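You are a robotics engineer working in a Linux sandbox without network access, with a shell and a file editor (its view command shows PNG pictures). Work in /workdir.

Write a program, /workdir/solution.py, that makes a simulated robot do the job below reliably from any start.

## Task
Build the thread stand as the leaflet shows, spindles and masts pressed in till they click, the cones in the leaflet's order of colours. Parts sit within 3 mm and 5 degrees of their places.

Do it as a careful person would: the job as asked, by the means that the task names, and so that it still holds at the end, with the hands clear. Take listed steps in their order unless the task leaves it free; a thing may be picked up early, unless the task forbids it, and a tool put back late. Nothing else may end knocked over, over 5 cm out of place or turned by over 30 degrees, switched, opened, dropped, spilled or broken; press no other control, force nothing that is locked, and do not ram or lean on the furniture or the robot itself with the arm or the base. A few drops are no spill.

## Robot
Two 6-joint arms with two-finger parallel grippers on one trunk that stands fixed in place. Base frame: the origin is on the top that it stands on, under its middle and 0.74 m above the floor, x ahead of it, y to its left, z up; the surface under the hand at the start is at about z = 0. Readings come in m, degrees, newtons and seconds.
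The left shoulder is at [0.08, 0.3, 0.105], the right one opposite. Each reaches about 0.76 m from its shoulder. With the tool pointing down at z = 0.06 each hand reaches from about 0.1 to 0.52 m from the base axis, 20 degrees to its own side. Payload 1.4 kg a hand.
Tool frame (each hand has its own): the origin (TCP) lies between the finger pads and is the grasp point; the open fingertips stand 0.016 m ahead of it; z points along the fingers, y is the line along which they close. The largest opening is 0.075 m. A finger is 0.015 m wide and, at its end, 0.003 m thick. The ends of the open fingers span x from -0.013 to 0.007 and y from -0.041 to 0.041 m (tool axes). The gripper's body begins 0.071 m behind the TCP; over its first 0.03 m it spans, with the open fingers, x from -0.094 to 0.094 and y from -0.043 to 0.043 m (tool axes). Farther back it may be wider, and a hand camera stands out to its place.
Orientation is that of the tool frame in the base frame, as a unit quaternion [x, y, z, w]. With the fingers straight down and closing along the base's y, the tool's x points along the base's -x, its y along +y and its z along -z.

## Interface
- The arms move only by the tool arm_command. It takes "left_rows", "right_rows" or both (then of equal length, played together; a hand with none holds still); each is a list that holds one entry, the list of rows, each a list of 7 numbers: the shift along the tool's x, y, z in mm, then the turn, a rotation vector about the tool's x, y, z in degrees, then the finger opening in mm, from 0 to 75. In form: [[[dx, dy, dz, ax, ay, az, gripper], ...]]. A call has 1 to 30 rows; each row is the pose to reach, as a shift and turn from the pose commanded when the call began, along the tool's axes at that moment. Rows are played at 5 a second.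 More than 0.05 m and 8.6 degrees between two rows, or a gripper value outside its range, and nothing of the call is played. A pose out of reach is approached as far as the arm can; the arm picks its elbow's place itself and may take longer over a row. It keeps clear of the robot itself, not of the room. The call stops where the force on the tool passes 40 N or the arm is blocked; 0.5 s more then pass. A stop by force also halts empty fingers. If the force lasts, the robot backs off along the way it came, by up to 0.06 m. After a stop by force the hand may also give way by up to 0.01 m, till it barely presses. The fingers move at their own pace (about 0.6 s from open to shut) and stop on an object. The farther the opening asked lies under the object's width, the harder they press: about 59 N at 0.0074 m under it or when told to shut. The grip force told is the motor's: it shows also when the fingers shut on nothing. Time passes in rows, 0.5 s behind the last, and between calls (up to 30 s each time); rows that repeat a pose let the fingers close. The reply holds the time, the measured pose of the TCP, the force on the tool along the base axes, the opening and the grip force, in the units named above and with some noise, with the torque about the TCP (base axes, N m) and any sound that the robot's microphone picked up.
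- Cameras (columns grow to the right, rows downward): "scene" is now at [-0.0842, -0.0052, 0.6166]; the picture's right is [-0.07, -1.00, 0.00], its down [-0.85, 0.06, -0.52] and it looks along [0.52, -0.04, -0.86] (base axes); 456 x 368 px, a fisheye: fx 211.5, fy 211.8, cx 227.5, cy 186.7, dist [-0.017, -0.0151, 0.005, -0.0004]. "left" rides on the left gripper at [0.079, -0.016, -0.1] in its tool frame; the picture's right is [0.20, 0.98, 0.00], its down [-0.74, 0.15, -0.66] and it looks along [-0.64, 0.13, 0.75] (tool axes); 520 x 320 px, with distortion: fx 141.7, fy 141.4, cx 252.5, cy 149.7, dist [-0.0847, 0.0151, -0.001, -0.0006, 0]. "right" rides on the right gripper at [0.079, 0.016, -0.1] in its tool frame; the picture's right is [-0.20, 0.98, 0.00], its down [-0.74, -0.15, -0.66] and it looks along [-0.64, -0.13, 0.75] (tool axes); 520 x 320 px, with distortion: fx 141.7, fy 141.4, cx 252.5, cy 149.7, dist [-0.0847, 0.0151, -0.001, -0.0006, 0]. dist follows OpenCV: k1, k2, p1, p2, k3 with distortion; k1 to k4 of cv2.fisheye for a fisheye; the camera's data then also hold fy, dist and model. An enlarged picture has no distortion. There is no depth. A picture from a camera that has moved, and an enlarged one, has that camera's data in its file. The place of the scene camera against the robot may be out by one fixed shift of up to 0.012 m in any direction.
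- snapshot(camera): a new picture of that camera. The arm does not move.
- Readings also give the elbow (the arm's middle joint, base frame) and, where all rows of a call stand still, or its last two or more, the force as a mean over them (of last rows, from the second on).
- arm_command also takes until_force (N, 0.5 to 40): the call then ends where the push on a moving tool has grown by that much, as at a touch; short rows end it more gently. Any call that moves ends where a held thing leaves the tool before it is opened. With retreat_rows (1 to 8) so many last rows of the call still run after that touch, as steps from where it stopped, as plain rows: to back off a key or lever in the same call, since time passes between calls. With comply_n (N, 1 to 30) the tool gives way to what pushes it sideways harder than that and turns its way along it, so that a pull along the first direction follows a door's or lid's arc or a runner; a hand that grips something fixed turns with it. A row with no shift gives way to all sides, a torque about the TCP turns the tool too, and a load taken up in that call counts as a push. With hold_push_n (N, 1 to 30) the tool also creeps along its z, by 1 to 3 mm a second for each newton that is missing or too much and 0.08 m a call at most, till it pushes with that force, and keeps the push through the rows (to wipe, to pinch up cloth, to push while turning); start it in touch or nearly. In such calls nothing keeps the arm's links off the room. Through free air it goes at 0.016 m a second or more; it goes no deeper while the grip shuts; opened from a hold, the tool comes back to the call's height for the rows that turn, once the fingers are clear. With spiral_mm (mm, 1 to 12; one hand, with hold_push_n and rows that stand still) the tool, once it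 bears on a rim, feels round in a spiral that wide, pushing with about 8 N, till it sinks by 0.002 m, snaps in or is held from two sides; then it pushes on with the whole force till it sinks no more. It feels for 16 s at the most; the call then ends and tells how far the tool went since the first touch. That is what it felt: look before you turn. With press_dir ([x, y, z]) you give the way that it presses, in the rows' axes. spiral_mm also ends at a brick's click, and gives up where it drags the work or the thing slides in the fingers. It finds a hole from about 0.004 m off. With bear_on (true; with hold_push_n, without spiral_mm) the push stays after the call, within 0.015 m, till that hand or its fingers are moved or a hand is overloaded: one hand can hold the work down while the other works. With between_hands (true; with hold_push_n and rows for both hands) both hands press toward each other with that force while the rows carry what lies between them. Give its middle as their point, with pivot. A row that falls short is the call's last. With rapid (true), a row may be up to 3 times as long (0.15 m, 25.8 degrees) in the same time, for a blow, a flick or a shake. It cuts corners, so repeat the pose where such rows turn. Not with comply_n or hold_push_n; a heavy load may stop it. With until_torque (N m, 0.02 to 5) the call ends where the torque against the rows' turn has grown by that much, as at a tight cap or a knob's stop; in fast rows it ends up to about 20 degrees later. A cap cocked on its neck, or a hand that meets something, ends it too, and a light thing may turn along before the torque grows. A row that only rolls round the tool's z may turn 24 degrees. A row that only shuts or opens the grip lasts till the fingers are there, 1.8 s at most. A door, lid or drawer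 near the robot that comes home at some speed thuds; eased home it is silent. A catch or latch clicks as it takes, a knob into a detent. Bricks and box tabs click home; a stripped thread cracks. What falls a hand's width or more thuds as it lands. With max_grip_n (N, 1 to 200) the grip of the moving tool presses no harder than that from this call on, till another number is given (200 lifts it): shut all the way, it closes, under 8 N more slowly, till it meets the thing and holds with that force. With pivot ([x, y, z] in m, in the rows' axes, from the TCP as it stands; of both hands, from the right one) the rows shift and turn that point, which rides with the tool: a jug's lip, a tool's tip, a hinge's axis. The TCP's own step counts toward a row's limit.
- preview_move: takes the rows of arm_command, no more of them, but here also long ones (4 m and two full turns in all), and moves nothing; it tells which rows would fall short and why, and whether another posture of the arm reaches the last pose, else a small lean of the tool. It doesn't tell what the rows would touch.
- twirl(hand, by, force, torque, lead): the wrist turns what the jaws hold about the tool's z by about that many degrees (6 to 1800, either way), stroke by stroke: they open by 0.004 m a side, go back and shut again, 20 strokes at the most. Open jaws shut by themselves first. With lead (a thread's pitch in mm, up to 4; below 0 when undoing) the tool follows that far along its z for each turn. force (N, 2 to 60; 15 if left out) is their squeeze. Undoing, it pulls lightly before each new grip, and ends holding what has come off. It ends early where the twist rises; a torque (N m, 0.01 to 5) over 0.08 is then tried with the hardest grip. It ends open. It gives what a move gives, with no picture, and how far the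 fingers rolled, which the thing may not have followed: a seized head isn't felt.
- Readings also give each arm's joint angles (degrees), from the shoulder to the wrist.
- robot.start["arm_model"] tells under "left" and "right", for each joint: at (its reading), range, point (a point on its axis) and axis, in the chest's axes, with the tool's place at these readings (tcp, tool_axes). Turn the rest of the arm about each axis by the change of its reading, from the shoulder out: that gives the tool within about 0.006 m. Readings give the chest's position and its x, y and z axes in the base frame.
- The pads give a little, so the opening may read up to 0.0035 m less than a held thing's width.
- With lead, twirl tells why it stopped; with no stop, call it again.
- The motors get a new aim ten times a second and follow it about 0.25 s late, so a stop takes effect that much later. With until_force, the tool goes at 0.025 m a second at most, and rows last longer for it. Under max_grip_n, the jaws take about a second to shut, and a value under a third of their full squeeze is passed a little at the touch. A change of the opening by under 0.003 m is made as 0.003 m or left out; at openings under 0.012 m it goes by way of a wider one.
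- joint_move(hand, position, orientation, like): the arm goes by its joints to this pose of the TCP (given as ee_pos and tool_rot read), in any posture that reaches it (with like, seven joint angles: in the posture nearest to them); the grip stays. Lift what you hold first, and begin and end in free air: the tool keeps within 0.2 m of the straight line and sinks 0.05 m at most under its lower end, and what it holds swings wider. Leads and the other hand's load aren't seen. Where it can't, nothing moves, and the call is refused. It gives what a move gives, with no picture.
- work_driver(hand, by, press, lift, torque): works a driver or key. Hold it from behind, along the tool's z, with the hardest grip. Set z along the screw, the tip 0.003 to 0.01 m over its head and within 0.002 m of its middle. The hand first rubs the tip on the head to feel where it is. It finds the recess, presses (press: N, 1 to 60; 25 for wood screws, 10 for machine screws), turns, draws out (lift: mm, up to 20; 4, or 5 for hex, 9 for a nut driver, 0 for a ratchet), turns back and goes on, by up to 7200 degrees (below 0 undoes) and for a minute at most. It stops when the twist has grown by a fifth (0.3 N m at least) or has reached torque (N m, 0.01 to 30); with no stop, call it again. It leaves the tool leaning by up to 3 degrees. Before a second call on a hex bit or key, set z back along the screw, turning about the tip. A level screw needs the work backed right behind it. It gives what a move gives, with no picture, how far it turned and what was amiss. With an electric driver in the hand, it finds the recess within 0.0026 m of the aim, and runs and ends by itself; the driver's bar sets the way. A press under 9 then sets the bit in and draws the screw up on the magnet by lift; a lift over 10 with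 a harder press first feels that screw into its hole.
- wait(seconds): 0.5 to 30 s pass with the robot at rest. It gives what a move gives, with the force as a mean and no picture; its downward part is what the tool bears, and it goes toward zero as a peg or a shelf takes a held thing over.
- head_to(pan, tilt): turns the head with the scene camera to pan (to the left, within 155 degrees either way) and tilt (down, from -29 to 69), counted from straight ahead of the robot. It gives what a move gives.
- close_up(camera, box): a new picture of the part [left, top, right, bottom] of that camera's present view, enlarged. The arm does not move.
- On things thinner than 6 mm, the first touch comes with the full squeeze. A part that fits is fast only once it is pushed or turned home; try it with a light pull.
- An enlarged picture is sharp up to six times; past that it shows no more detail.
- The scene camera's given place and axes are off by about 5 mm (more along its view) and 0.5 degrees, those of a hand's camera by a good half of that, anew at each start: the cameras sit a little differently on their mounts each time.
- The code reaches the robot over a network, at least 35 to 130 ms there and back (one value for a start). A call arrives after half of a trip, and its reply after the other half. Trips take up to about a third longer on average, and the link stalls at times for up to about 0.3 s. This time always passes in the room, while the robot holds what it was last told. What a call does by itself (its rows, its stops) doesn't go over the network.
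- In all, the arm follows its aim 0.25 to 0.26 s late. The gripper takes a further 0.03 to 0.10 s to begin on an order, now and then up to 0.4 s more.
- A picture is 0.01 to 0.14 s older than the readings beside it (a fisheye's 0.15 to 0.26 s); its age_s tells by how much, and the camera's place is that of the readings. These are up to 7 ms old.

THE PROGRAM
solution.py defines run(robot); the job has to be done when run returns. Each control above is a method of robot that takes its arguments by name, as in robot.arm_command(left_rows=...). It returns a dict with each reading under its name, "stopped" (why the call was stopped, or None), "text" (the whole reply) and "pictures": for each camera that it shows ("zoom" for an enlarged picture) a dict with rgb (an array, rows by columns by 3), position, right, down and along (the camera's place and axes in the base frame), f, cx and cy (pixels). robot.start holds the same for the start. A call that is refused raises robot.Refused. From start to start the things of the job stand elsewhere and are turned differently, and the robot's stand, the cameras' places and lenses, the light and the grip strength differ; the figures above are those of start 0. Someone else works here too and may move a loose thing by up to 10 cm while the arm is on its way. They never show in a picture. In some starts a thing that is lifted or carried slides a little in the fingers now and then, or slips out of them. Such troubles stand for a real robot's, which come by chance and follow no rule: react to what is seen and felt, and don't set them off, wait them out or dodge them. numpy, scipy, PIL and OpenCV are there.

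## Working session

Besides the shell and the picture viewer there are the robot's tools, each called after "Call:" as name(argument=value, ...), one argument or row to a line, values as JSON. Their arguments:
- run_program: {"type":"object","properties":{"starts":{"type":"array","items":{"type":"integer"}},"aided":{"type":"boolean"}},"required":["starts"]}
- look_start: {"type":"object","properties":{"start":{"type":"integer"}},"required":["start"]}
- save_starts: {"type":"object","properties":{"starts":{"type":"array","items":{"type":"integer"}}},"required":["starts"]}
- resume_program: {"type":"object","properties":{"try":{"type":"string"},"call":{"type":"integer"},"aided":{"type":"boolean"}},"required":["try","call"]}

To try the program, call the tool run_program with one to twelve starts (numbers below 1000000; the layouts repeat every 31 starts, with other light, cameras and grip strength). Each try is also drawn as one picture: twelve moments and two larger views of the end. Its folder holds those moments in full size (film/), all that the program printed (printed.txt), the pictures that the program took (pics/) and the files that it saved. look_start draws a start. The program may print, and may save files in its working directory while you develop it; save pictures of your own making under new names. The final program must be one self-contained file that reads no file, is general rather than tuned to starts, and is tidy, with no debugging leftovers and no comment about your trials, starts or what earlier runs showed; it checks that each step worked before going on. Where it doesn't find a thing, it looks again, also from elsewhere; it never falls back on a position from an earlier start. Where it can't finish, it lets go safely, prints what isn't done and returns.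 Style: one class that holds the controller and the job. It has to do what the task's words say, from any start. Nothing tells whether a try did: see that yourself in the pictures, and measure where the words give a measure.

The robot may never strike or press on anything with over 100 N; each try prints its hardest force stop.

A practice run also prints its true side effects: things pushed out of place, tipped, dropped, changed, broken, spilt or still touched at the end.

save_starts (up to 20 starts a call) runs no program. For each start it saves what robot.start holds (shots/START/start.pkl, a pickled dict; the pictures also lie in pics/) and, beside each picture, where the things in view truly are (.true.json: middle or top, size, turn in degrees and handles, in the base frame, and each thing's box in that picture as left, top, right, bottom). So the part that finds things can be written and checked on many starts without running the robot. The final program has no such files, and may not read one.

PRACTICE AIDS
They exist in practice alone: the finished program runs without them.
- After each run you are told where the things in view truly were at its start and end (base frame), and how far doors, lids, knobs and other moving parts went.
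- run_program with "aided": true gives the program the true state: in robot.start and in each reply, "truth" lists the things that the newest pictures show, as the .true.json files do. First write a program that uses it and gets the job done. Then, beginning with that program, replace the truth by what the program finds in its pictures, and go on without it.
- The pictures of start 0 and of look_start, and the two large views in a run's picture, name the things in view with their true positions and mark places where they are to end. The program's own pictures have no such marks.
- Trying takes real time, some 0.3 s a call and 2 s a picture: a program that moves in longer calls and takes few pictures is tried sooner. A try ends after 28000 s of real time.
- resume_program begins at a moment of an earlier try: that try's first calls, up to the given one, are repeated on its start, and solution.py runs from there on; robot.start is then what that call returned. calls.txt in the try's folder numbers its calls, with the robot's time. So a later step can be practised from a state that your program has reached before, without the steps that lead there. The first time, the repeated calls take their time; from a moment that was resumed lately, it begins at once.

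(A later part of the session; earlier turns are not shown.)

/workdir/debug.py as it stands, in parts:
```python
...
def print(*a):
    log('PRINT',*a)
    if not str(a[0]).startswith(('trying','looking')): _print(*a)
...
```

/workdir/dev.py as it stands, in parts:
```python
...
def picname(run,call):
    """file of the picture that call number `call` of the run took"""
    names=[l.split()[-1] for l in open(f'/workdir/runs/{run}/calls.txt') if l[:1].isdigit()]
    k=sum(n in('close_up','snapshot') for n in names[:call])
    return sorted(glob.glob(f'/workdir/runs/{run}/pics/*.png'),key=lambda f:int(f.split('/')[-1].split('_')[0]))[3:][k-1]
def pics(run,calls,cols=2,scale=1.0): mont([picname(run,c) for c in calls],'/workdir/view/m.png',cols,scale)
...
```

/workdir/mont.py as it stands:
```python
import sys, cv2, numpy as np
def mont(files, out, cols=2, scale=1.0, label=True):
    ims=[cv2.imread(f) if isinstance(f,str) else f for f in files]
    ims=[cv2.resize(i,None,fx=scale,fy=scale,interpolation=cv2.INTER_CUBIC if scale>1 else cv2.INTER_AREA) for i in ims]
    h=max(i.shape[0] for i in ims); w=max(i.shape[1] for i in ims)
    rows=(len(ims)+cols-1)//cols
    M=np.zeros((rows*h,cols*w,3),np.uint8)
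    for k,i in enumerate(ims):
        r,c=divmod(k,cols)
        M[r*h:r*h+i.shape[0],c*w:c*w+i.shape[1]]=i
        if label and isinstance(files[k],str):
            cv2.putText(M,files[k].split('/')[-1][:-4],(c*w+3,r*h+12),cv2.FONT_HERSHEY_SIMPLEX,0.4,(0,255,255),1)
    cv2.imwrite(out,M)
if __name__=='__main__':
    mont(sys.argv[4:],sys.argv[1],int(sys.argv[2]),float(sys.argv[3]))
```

View /workdir/runs/039_start393/film.png

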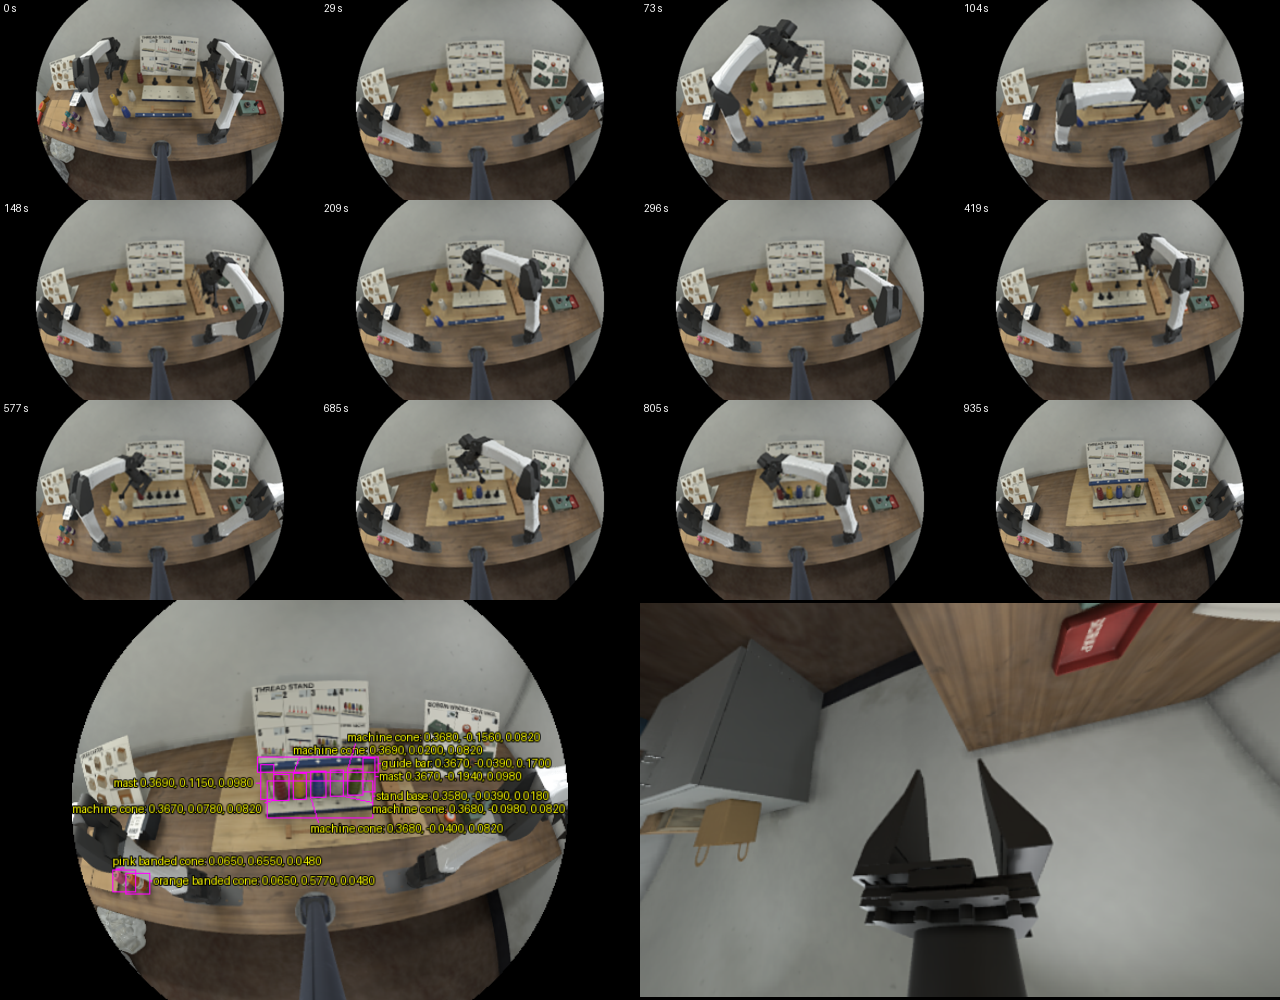

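```bash
cd /workdir && ls runs/039_start393 && for s in 402 398 400 378 390 372 374 381 385 388 391 393; do echo "== $s"; cat runs/039_start$s/printed.txt | cut -c1-200; done; grep -n -i -E "open\(|pickle|imwrite|truth|debug|dbg|start [0-9]|run 0|layout" solution.py | head -20
```

```text
calls.txt
film
film.png
pics
printed.txt
solution.py
== 402
the stand is built
== 398
trying again: the left arm stopped: stopped in row 5 (left hand): the held thing left the tool; the commanded pose is now the measured one
trying again: the bar cannot be put down in this grip
trying again: the bar cannot be put down in this grip
trying again: the left arm stopped: stopped in row 13 (left hand): the force on the tool passed its limit at 43 N (the readings are from after the stop); the commanded pose is now the measured one
trying again: the guide bar does not go in
trying again: the guide bar does not go in
trying again: the bar cannot be put down in this grip
trying again: the bar cannot be put down in this grip
looking again: there is no way to take a holder
trying again: a holder is not where it was
trying again: something is in the way to the cone
looking again: there is no way to take a holder
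looking again: there is no way to take a holder
not done: holder 1, holder 2, holder 3, holder 4, holder 5, cone 1, cone 2, cone 3, cone 4, cone 5, the guide bar
== 400
trying again: a bar lies otherwise than thought
the stand is built
== 378
trying again: the left arm stopped: stopped in row 5 (left hand): the held thing left the tool; the commanded pose is now the measured one
trying again: the right arm stopped: stopped in row 5 (right hand): the held thing left the tool; the commanded pose is now the measured one
trying again: the right arm stopped: stopped in row 5 (right hand): the held thing left the tool; the commanded pose is now the measured one
the stand is built
== 390
the stand is built
== 372
trying again: a holder is not where it was
the stand is built
== 374
trying again: a holder is not where it was
trying again: mast 1 does not click, so it may be upside down
trying again: the mast cannot be put down in this grip
trying again: the mast cannot be put down in this grip
trying again: the mast cannot be put down in this grip
trying again: a mast lies otherwise than thought
the stand is built
== 381
trying again: something is in the way to the holder
the stand is built
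== 385
trying again: a holder is not where it was
the stand is built
== 388
trying again: a holder is not where it was
the stand is built
== 391
the stand is built
== 393
the stand is built
```

```bash
cd /workdir && grep -n "def " src/70_job* | head -80; sed -n 870,895p runs/039_start398/calls.txt | cut -c1-220; cat dev.py | head -80
```

```text
10:def forgiving():
19:def shunning(arm, T):
31:    def __init__(self, name, kind, T, entry=0.0, colour=None):
35:    def part(self, base):
39:def stand_slots(colours):
50:def within(misses, tolerance):
55:def parked_joints(hand):
68:    def __init__(self, robot):
78:    def call(self, name, **arguments):
86:    def play(self, arm, poses, **options):
108:    def follow(self, arm, poses):
118:    def glide(self, arm, T, step=0.012):
125:    def travel(self, arm, T):
134:    def settle(self, arm, T, points, tolerance):
158:    def set_fingers(self, arm, opening, **options):
162:    def lose_step(self):
167:    def regain_step(self, arm):
180:    def rise(self, arm, height):
185:    def hover(self, arm, point, yaw, tilt):
191:    def park(self, arm):
198:    def step(self):
203:    def built(self):
206:    def things(self, but=None):
210:    def obstacles(self, but=None):
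213:    def clutter(self, but=None):
218:    def floor(self, P):
223:    def screens(self, point, eye):
230:    def zoom(self, arm, points, margin=0.0):
251:    def sight(self, guess, reaches):
258:        def misses(x):
263:    def track_base(self, far=False):
272:    def register(self, arm):
287:    def look_at(self, part, arm=None, margin=0.025):
299:    def fit_at_rest(self, part, views, others):
315:    def fit_lying_rod(self, rod, views, others):
328:    def search(self, overview, arm, kind, colour, count):
346:    def overview(self, arm=None):
349:    def missing(self, kind, colour=None):
354:    def search_rack(self, overview):
364:    def search_stand(self):
370:    def search_places(self, guesses, fallen):
380:    def glimpses(self, arm):
397:    def search_rods(self, arm):
412:    def apart(self, rod):
416:    def credible(self, part):
421:    def survey(self, arm=None):
437:    def look_out(self, lookout):
443:    def seek(self, kinds):
455:    def replace(self, part, now):
458:    def inspect(self):
474:    def gauge(self, arm, unsure=False):
500:    def calibrate_mount(self, arm):
511:    def find_base(self):
525:    def read_leaflet(self):
532:    def calibrate_arm(self, arm):
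543:    def prepare(self):
562:    def lift_for(self, part):
569:    def way_to(self, targets, arm, grip, obstacles, bound=NEVER):
585:    def plan(self, part, targets, arms, bound=NEVER, but=None):
601:    def free_places(self, part):
617:    def spots(self, part, lying):
634:    def places_aside(self, part):
638:    def detour(self, part, targets, bound):
651:    def make_room(self, part):
661:    def choose(self, slots):
684:    def approach(self, plan):
710:    def take(self, plan):
735:    def in_rack(self, part):
738:    def lift(self, arm, part, carry):
751:    def rack_hangs(self, socket):
760:    def tool_for(self, arm, goal, near):
767:    def guiding_points(self, arm):
770:    def heights_over(self, arm, slot):
773:    def on_pins(self, slot, doubt):
783:    def shoulder_turn(self, arm, q):
788:    def dip(self, arm, millimetres):
794:    def aim(self, arm, slot, way, goal):
812:    def press(self, arm, slot, way):
829:    def insert(self, arm, way):
859:    def true_up(self, arm, way):
870 1097.9 s close_up
871 1098.8 s arm_command
872 1099.5 s arm_command
873 1100.2 s arm_command
874 1101.0 s arm_command
875 1101.1 s close_up
876 1102.1 s arm_command
877 1102.1 s close_up
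878 1103.7 s arm_command
879 1110.3 s arm_command
880 1111.3 s arm_command
881 1111.3 s close_up
882 1111.5 s close_up
883 1111.6 s close_up
884 1111.9 s close_up
885 1112.0 s close_up
886 1112.1 s close_up
887 1112.3 s close_up
888 1115.4 s joint_move
889 1122.1 s arm_command
890 1127.3 s arm_command
891 1127.3 s close_up
892 1127.5 s close_up
893 1127.5 s close_up
894 1129.6 s arm_command
895 1131.1 s arm_command
import glob,json,pickle,sys,os
for f in sorted(glob.glob('/workdir/src/[1-6]*.py')): exec(compile(open(f).read(),f,'exec'))
from mont import mont
np.set_printoptions(precision=4,suppress=True,linewidth=200)
def load(p):
    p=p[:-4] if p.endswith('.png') else p
    d=json.load(open(p+'.json')); d['rgb']=cv2.imread(p+'.png')[...,::-1].copy()
    return View(d)
def save(name,im,scale=1):
    im=np.clip(im,0,255).astype(np.uint8)
    if im.ndim==3: im=im[...,::-1]
    if scale!=1: im=cv2.resize(im,None,fx=scale,fy=scale,interpolation=cv2.INTER_CUBIC)
    cv2.imwrite('/workdir/view/'+name+'.png',im)
def last(k=1): return sorted(glob.glob('/workdir/runs/*'))[-k]
def survey_log(s,run='008'):
    d=pickle.load(open(f'/workdir/runs/{run}_start{s}/log.pkl','rb'))
    t=[t for t in d['truth'] if t['name']=='stand base'][0]
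    base=pose([*t['centre'][:2],0.03],turn(UP,t['yaw']+90))@pose([0.0095,0,0])
    g=sight_base(View(d['base']),base,0.04)
    return d,base,g.view.T
def draw(view,thing,im,k=1,col=(255,0,255)):
    for s in thing.solids:
        uv=(view.project(apply(thing.T,s.corners))+0.5)*k-0.5
        cv2.polylines(im,[np.round(cv2.convexHull(uv.astype(np.float32))*16).astype(np.int32)],True,col,1,cv2.LINE_AA,4)
def crop(view,things,k=4,pad=10,size=None,lines=True):
    im=cv2.resize(view.rgb,None,fx=k,fy=k,interpolation=cv2.INTER_CUBIC)
    if lines:
        for t in things: draw(view,t,im,k)
    uv=view.project(things[0].outline); lo=np.maximum((uv.min(0)-pad)*k,0).astype(int); hi=((uv.max(0)+pad)*k).astype(int)
    return im[lo[1]:hi[1],lo[0]:hi[0],::-1].copy()
def picname(run,call):
    """file of the picture that call number `call` of the run took"""
    names=[l.split()[-1] for l in open(f'/workdir/runs/{run}/calls.txt') if l[:1].isdigit()]
    k=sum(n in('close_up','snapshot') for n in names[:call])
    return sorted(glob.glob(f'/workdir/runs/{run}/pics/*.png'),key=lambda f:int(f.split('/')[-1].split('_')[0]))[3:][k-1]
def pics(run,calls,cols=2,scale=1.0): mont([picname(run,c) for c in calls],'/workdir/view/m.png',cols,scale)
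def unpack(p):
    d,jpg,T,white,cover=p; d=dict(d); d['rgb']=cv2.imdecode(jpg,1); v=View(d,T,white)
    class S:
        def __init__(s,c): s.corners=c
    v.cover=[Thing('robot',T,[S(c) for c in cs]) for T,cs in cover]; return v
def fitfile(run,call):
    f=sorted(glob.glob(f'/workdir/runs/{run}/dbg/{call:04d}_*.pkl'))
    out=[]
    for p in f:
        th,spread,others,views=pickle.load(open(p,'rb')); mk=lambda L:[Thing(k,T,colour=c) for k,c,T in L if k in SHAPES]
        out.append((mk(th),spread,mk(others),[unpack(v) for v in views]))
    return out
def regcases(run,which='False'):
    L=open(f'/workdir/runs/{run}/log.txt').read().split('\n'); base=None
    for l in L:
        w=l.replace('[',' ').replace(']',' ').split()
        if len(w)>1 and w[1]=='base': base=pose(np.array(w[2:5],float)/1000,turn(UP,float(w[5])))
        if len(w)>2 and w[1]=='track' and w[2]!='FAILED': base=nudged(base,np.array([float(w[2]),float(w[3]),0,0,0,float(w[4])])/1000)
        if len(w)>2 and w[1]=='reg' and w[2]==which:
            n=int(w[0]); F=fitfile(run,n+2)
            if F and len(F[0][3])==2:
                v=F[0][3][0]; p=load(picname(run,n))
                if np.allclose(p.data['position'],v.data['position'],atol=3e-4): yield n,View(p.data,v.T,v.white),base,F[0][0][0]
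```

```bash
cd /workdir && grep -n -A42 "def inspect" solution.py; grep -n -A25 "def seated" solution.py
```

```text
2006:    def inspect(self):
2007-        """Whether the uppermost parts sit in their places. One that is caught out of it counts as loose."""
2008-        done, parts = [slot for slot in self.slots if slot.done], self.built()
2009-        view = parts and self.zoom(None, np.vstack([part.outline for part in parts]), 0.015)
2010-        for k, (slot, part) in enumerate(zip(done, parts)):
2011-            if any(t.kind != 'bar' and level_gap(t.T, part.T) < 0.012 for t in parts[k + 1:] + self.loose):
2012-                continue
2013-            now = fit(part, [view], motions([0.001, 0.001, 0.003], [2, 2, 0.3]), self.things(), 2)
2014-            if not seated(now, part):
2015-                closer = self.zoom(None, part.points(), 0.05)
2016-                now = fit(part, [closer], motions([0.002, 0.002, 0.015], [5, 5, 1]), self.things())
2017-                astray = now.match > 0.5 and not seated(now, part)
2018-                slot.done = not astray and (slot.pressed or seated(now, part) or now.seen < 0.2)
2019-                self.loose += [now] if astray else []
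2020-        return all(slot.done for slot in done)
2021-
2022-    def gauge(self, arm, unsure=False):
2023-        """Measures how the part lies in the fingers, and where the hand is with it. With `unsure`, a rod or the
2024-        bar may be held far from the place that was meant."""
2025-        kind = arm.held.kind
2026-        others, unsure = self.built() if kind == 'mast' else [], unsure and kind in (*RODS, 'bar')
2027-        for widen in (1, 3, 8):
2028-            tool = arm.tool
2029-            part = arm.held.at(tool @ arm.held.T)
2030-            spread = motions(np.array([0.002 * widen, 0.0007, 0.002 * widen]), [0.7, 2.5 * widen, 0.7], tool[:3, :3],
2031-                             tool[:3, 3], part.centre)
2032-            near, far = (self.zoom(camera, part.points(), 0.008 * widen + 0.02 * unsure) for camera in (arm, None))
2033-            if far:
2034-                far.doubts = arm.doubts(part.centre)
2035-            views = [view for view in (near, far) if view]
2036-            if unsure and kind in RODS:
2037-                found = fit_ends(part, views, spread, others, self.base)
2038-            else:
2039-                found = (fit_along if unsure else fit)(part, views, spread, others)
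2040-            if found.match > (0.4 if kind in RODS else 0.26):
2041-                arm.held = found.at(inverse(tool) @ found.T)
2042-                arm.adjust(found.centre, found.drift)
2043-                return True
2044-        return False
2045-
2046-    # ------------------------------------------------------------ getting ready
2047-
2048-    def calibrate_mount(self, arm):
1039:def seated(found, part):
1040-    """Whether what was found is this part in its place."""
1041-    near = np.linalg.norm(found.centre - part.centre) < (0.0027 if part.kind == 'bar' else 0.004)
1042-    return found.match > LEAST_MATCH[part.kind] and near and angle_between(found.T[:3, 2], part.T[:3, 2]) < 5
1043-
1044-
1045-def coverage(view, thing, others):
1046-    """The share of the thing's visible outline area that has its colour, and that area in pixels."""
1047-    body = silhouette(view, [Thing(thing.kind, thing.T, painted(thing))]) > hidden(view, thing, others)
1048-    return (likeness(view, thing.colour)[body].mean() if body.any() else 0.0), body.sum()
1049-
1050-
1051-def eyelet_share(view, bar):
1052-    """How well the white eyelets, which are alike on both faces, show where this pose of the bar has them."""
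1053-    facing = unit(view.eye - bar.centre) @ bar.T[:3, 2]
1054-    if abs(facing) < 0.15:
1055-        return 0.4
1056-    rings = np.vstack([Round.ring(bar.height * (facing > 0), 0.004, 12) + hole for hole in SPINDLE_HOLES])
1057-    return 1 - view.sample(apply(bar.T, rings)[None], likeness(view, 'navy')).mean()
1058-
1059-
1060-def fit_along(thing, views, spread, others, levels=3):
1061-    """As `fit`; but the bar and the rack may be far off along their length, which only their ends tell."""
1062-    found = fit(thing, views, spread, others, levels)
1063-    if thing.kind not in ('bar', 'rack'):
1064-        return found
```

```bash
cd /workdir && cmp solution.py final_v15.py && echo same; sed -n 859,1100p src/70_job*
```

```text
same
    def true_up(self, arm, way):
        """The masts give a little and stay as they are pushed, so the seated bar is led to its very place by sight."""
        bar, spread = way.slot.part(self.base), motions([0.002, 0.003, 0], [0, 0, 0.5], self.base[:3, :3])
        for _ in range(16):
            now, gripped = fit(bar, [self.zoom(None, bar.points(), 0.012)], spread, self.things()), arm.opening == 0
            misses = apply(bar.T - now.T, MAST_HOLES) * (now.match > LEAST_MATCH['bar'])
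            if within(misses, 0.001 if gripped else 0.0016) == gripped:
                self.set_fingers(arm, way.opening if gripped else 0.0)
            elif gripped:
                held = inverse(arm.tool) @ now.T
                beyond = shifted(bar.T, 0.4 * misses.mean(0))
                self.settle(arm, beyond @ inverse(held), apply(held, MAST_HOLES), 0.0006)
            else:
                return
        self.set_fingers(arm, way.opening)

    def back_out(self, arm, slot):
        """Draws the held part straight off the place; one that does not come is to be let go where it is."""
        def depth():
            return slot.entry - self.heights_over(arm, slot).min() if arm.held else -np.inf

        for _ in range(3):
            with forgiving():
                if depth() > -0.004:
                    self.glide(arm, shifted(arm.tool, (depth() + 0.02) * UP), 0.007)
        if depth() > 0:
            arm.held = None

    def set_down(self, arm, way):
        """Lowers the held part till it rests on the free place."""
        drop = arm.held.at(way.T @ arm.held.T).box[0, 2] - way.slot.part(self.base).box[0, 2]
        self.glide(arm, shifted(way.T, -(drop + 0.001) * UP), 0.006)

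    def put(self, arm, targets, unsure=True):
        """Brings the held part to one of the targets, and lets it go there."""
        def find_way():
            return self.way_to(targets, arm, Grip(inverse(arm.held.T), arm.width + 0.0015), self.obstacles())

        for _ in range(3):
            way, before = find_way(), arm.held.T
            if way is None:
                raise Hitch(f'the {arm.held.kind} cannot be put down in this grip')
            with shunning(arm, way.T):
                self.travel(arm, shifted(way.T, way.carry))
            self.register(arm)
            self.gauge(arm, unsure)
            if gap(before, arm.held.T)[0] < 0.006 and gap(before, arm.held.T)[1] < 6:
                break
        try:
            with shunning(arm, way.T):
                (self.insert if way.slot.entry else self.set_down)(arm, way)
        except Hitch:
            self.back_out(arm, way.slot)
            raise
        part, arm.held, way.slot.done = arm.held.at(arm.tool @ arm.held.T), None, True
        self.set_fingers(arm, way.opening)
        if way.slot is self.slots[-1]:
            self.true_up(arm, way)
        self.glide(arm, shifted(arm.tool, way.free))
        if part.kind in RODS and abs(part.lean - 90) < 45:
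            self.park(arm)
            part.view = self.zoom(None, part.points(), 0.06)
            self.loose.append(part)
        elif part.kind == 'bar' and way.slot is not self.slots[-1]:
            self.loose.append(way.slot.part(self.base))

    def carry_out(self, plan):
        """Takes a part and puts it in its place; if that fails with the part in the hand, it is set down."""
        arm = plan.arm
        with forgiving():
            arm.failures += 1
            if arm.failures % 3 == 0:
                arm.forget()
                self.calibrate_arm(arm)
            plan = self.approach(plan)
            with shunning(arm, plan.take.T):
                self.take(plan)
            self.put(arm, plan.targets, not self.in_rack(plan.part))
            arm.failures = 0
        self.get_rid(arm, plan.targets)
        self.stand_clear(arm)

    def get_rid(self, arm, targets=None):
        """Puts what the hand still holds to one of the targets or, with none given, aside."""
        with forgiving():
            if arm.held:
                self.rise(arm, 0.04)
                self.put(arm, self.places_aside(arm.held) if targets is None else targets)

    def stand_clear(self, arm):
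        """Empties the hand, lifts it off whatever it is at, and takes the arm out of the way."""
        for _ in range(2):
            self.get_rid(arm)
        for _ in range(3):
            with forgiving():
                part, arm.held = arm.held and arm.held.at(arm.tool @ arm.held.T), None
                if part:
                    self.glide(arm, shifted(arm.tool, (self.floor(part.centre) - part.box[0, 2]) * UP))
                if arm.opening == 0 or arm.halted:
                    self.set_fingers(arm, arm.loose_opening)
                    self.rise(arm, 0.08)
                return self.park(arm)

    # ------------------------------------------------------------ the whole

    def build(self):
        stuck = []
        for _ in range(ROUNDS):
            self.track_base(far=True)
            self.survey()
            if not self.inspect():
                continue
            slots = self.step()
            if not slots or stuck.count(slots) > 2:
                return
            try:
                self.seek([slots[0].kind])
                plan = self.choose(slots)
            except Hitch as hitch:
                print(f'looking again: {hitch}')
                stuck.append(slots)
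                self.mirages = [t for t in self.loose if t.kind == slots[0].kind]
                self.loose = [t for t in self.loose if t.kind != slots[0].kind]
                for arm in self.arms:
                    self.stand_clear(arm)
                continue
            self.carry_out(plan)

    def run(self):
        try:
            self.prepare()
            self.build()
        except Exception as trouble:
            print(f'giving up: {trouble}')
        for arm in self.arms:
            self.stand_clear(arm)
        waiting = [slot.name for slot in self.slots if not slot.done]
        print('not done: ' + ', '.join(waiting or ['the stand']) if waiting or not self.slots else 'the stand is built')


def run(robot):
    Job(robot).run()
```

```bash
cd /workdir && sed -n 835,870p runs/039_start398/calls.txt | tr '\n' ';'; cat > /tmp/v.py <<'E'
exec(open('/workdir/dev.py').read())
pics('039_start398',[875,877,881,882,883,884,885,886,887],3,0.8)
E
python3 /tmp/v.py
```

```text
835 1075.3 s close_up;836 1075.4 s close_up;837 1076.4 s arm_command;838 1077.3 s arm_command;839 1078.0 s arm_command;840 1078.8 s arm_command;841 1079.5 s arm_command;842 1079.6 s close_up;843 1079.7 s close_up;844 1079.8 s close_up;845 1080.6 s arm_command;846 1081.3 s arm_command;847 1082.1 s arm_command;848 1082.8 s arm_command;849 1083.6 s arm_command;850 1084.5 s arm_command;851 1085.2 s arm_command;852 1086.0 s arm_command;853 1086.0 s close_up;854 1086.1 s close_up;855 1086.2 s close_up;856 1087.5 s arm_command;857 1088.6 s arm_command;858 1089.7 s arm_command;859 1090.7 s arm_command;860 1090.7 s close_up;861 1092.5 s arm_command;862 1092.6 s close_up;863 1093.4 s arm_command;864 1094.1 s arm_command;865 1094.9 s arm_command;866 1095.6 s arm_command;867 1096.4 s arm_command;868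 1097.1 s arm_command;869 1097.9 s arm_command;870 1097.9 s close_up;
```

View /workdir/view/m.png

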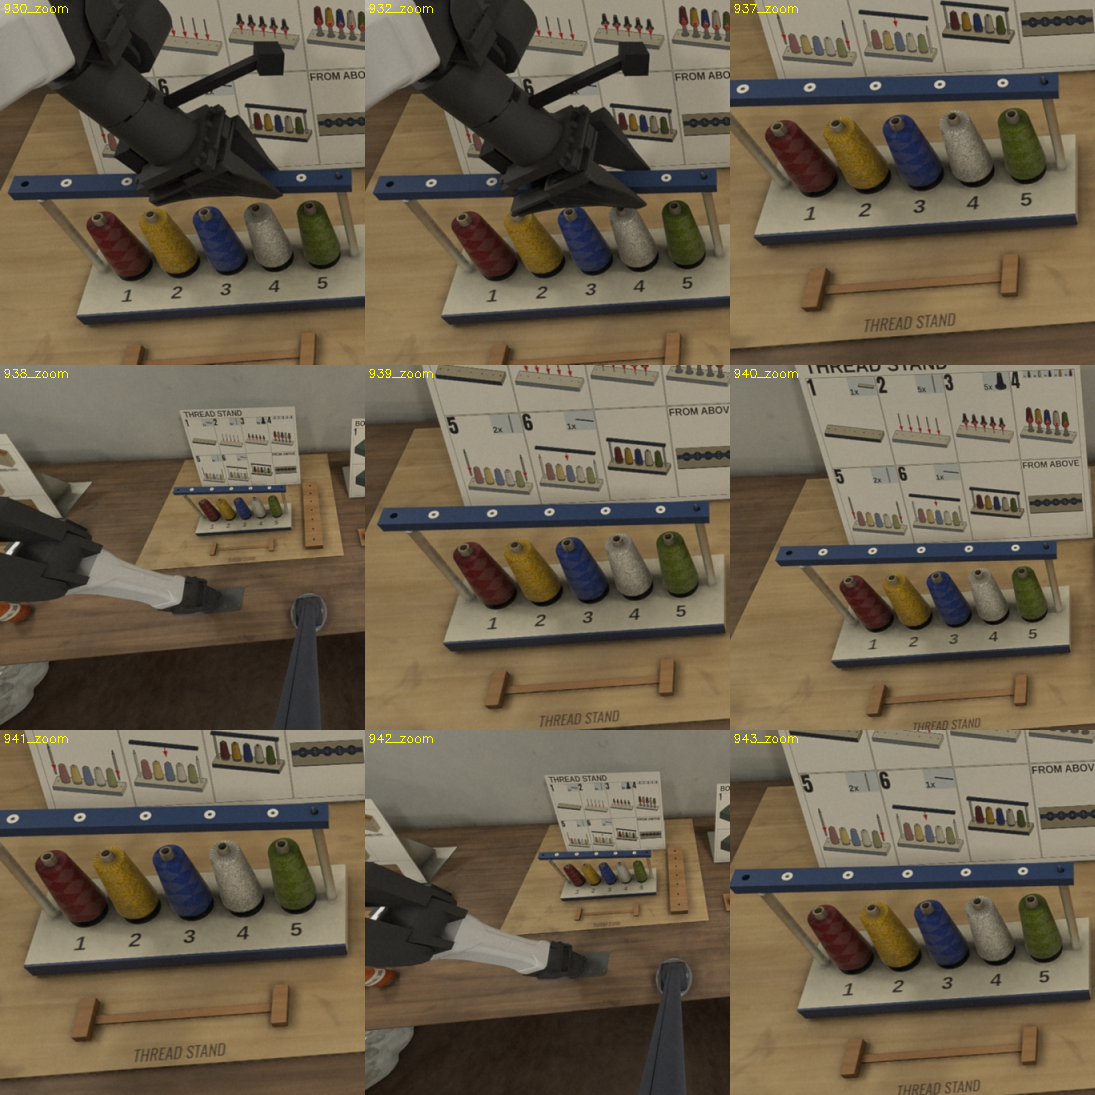

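```bash
cd /workdir && cmp solution.py final_v15.py && echo same; cat > /tmp/v.py <<'E'
exec(open('/workdir/dev.py').read())
a=cv2.imread(picname('039_start398',883)); print(a.shape)
rows=[]
def lastzoom(run):
    L=[l.split() for l in open(f'/workdir/runs/{run}/calls.txt') if l[:1].isdigit()]
    return [int(l[0]) for l in L if l[-1]=='close_up'][-1]
ims=[a]
for r in ('039_start393','037_start26'):
    ims.append(cv2.imread(picname(r,lastzoom(r))))
out=np.vstack([cv2.resize(i[130:330],None,fx=2.4,fy=2.4,interpolation=cv2.INTER_CUBIC) if k==0 else cv2.resize(i[60:300],None,fx=2.4,fy=2.4,interpolation=cv2.INTER_CUBIC) for k,i in enumerate(ims)])
cv2.imwrite('/workdir/view/m.png',out)
E
python3 /tmp/v.py
```

```text
same
(456, 456, 3)
```

View /workdir/view/m.png

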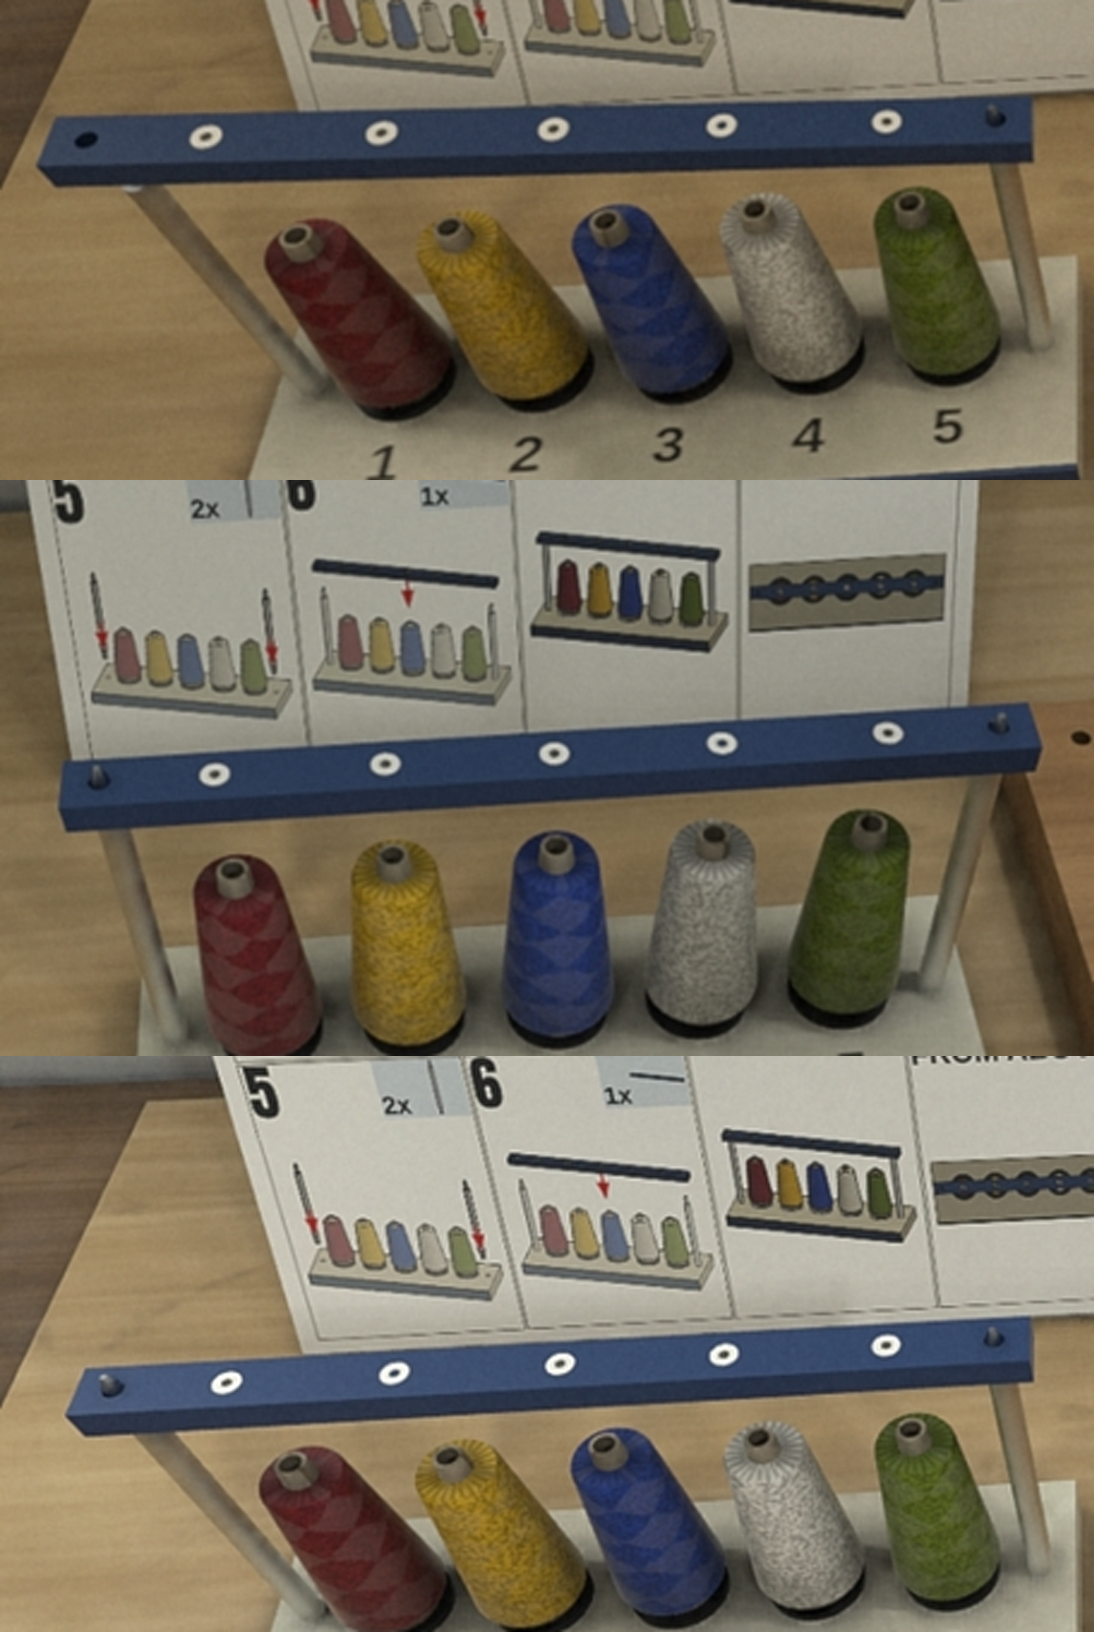

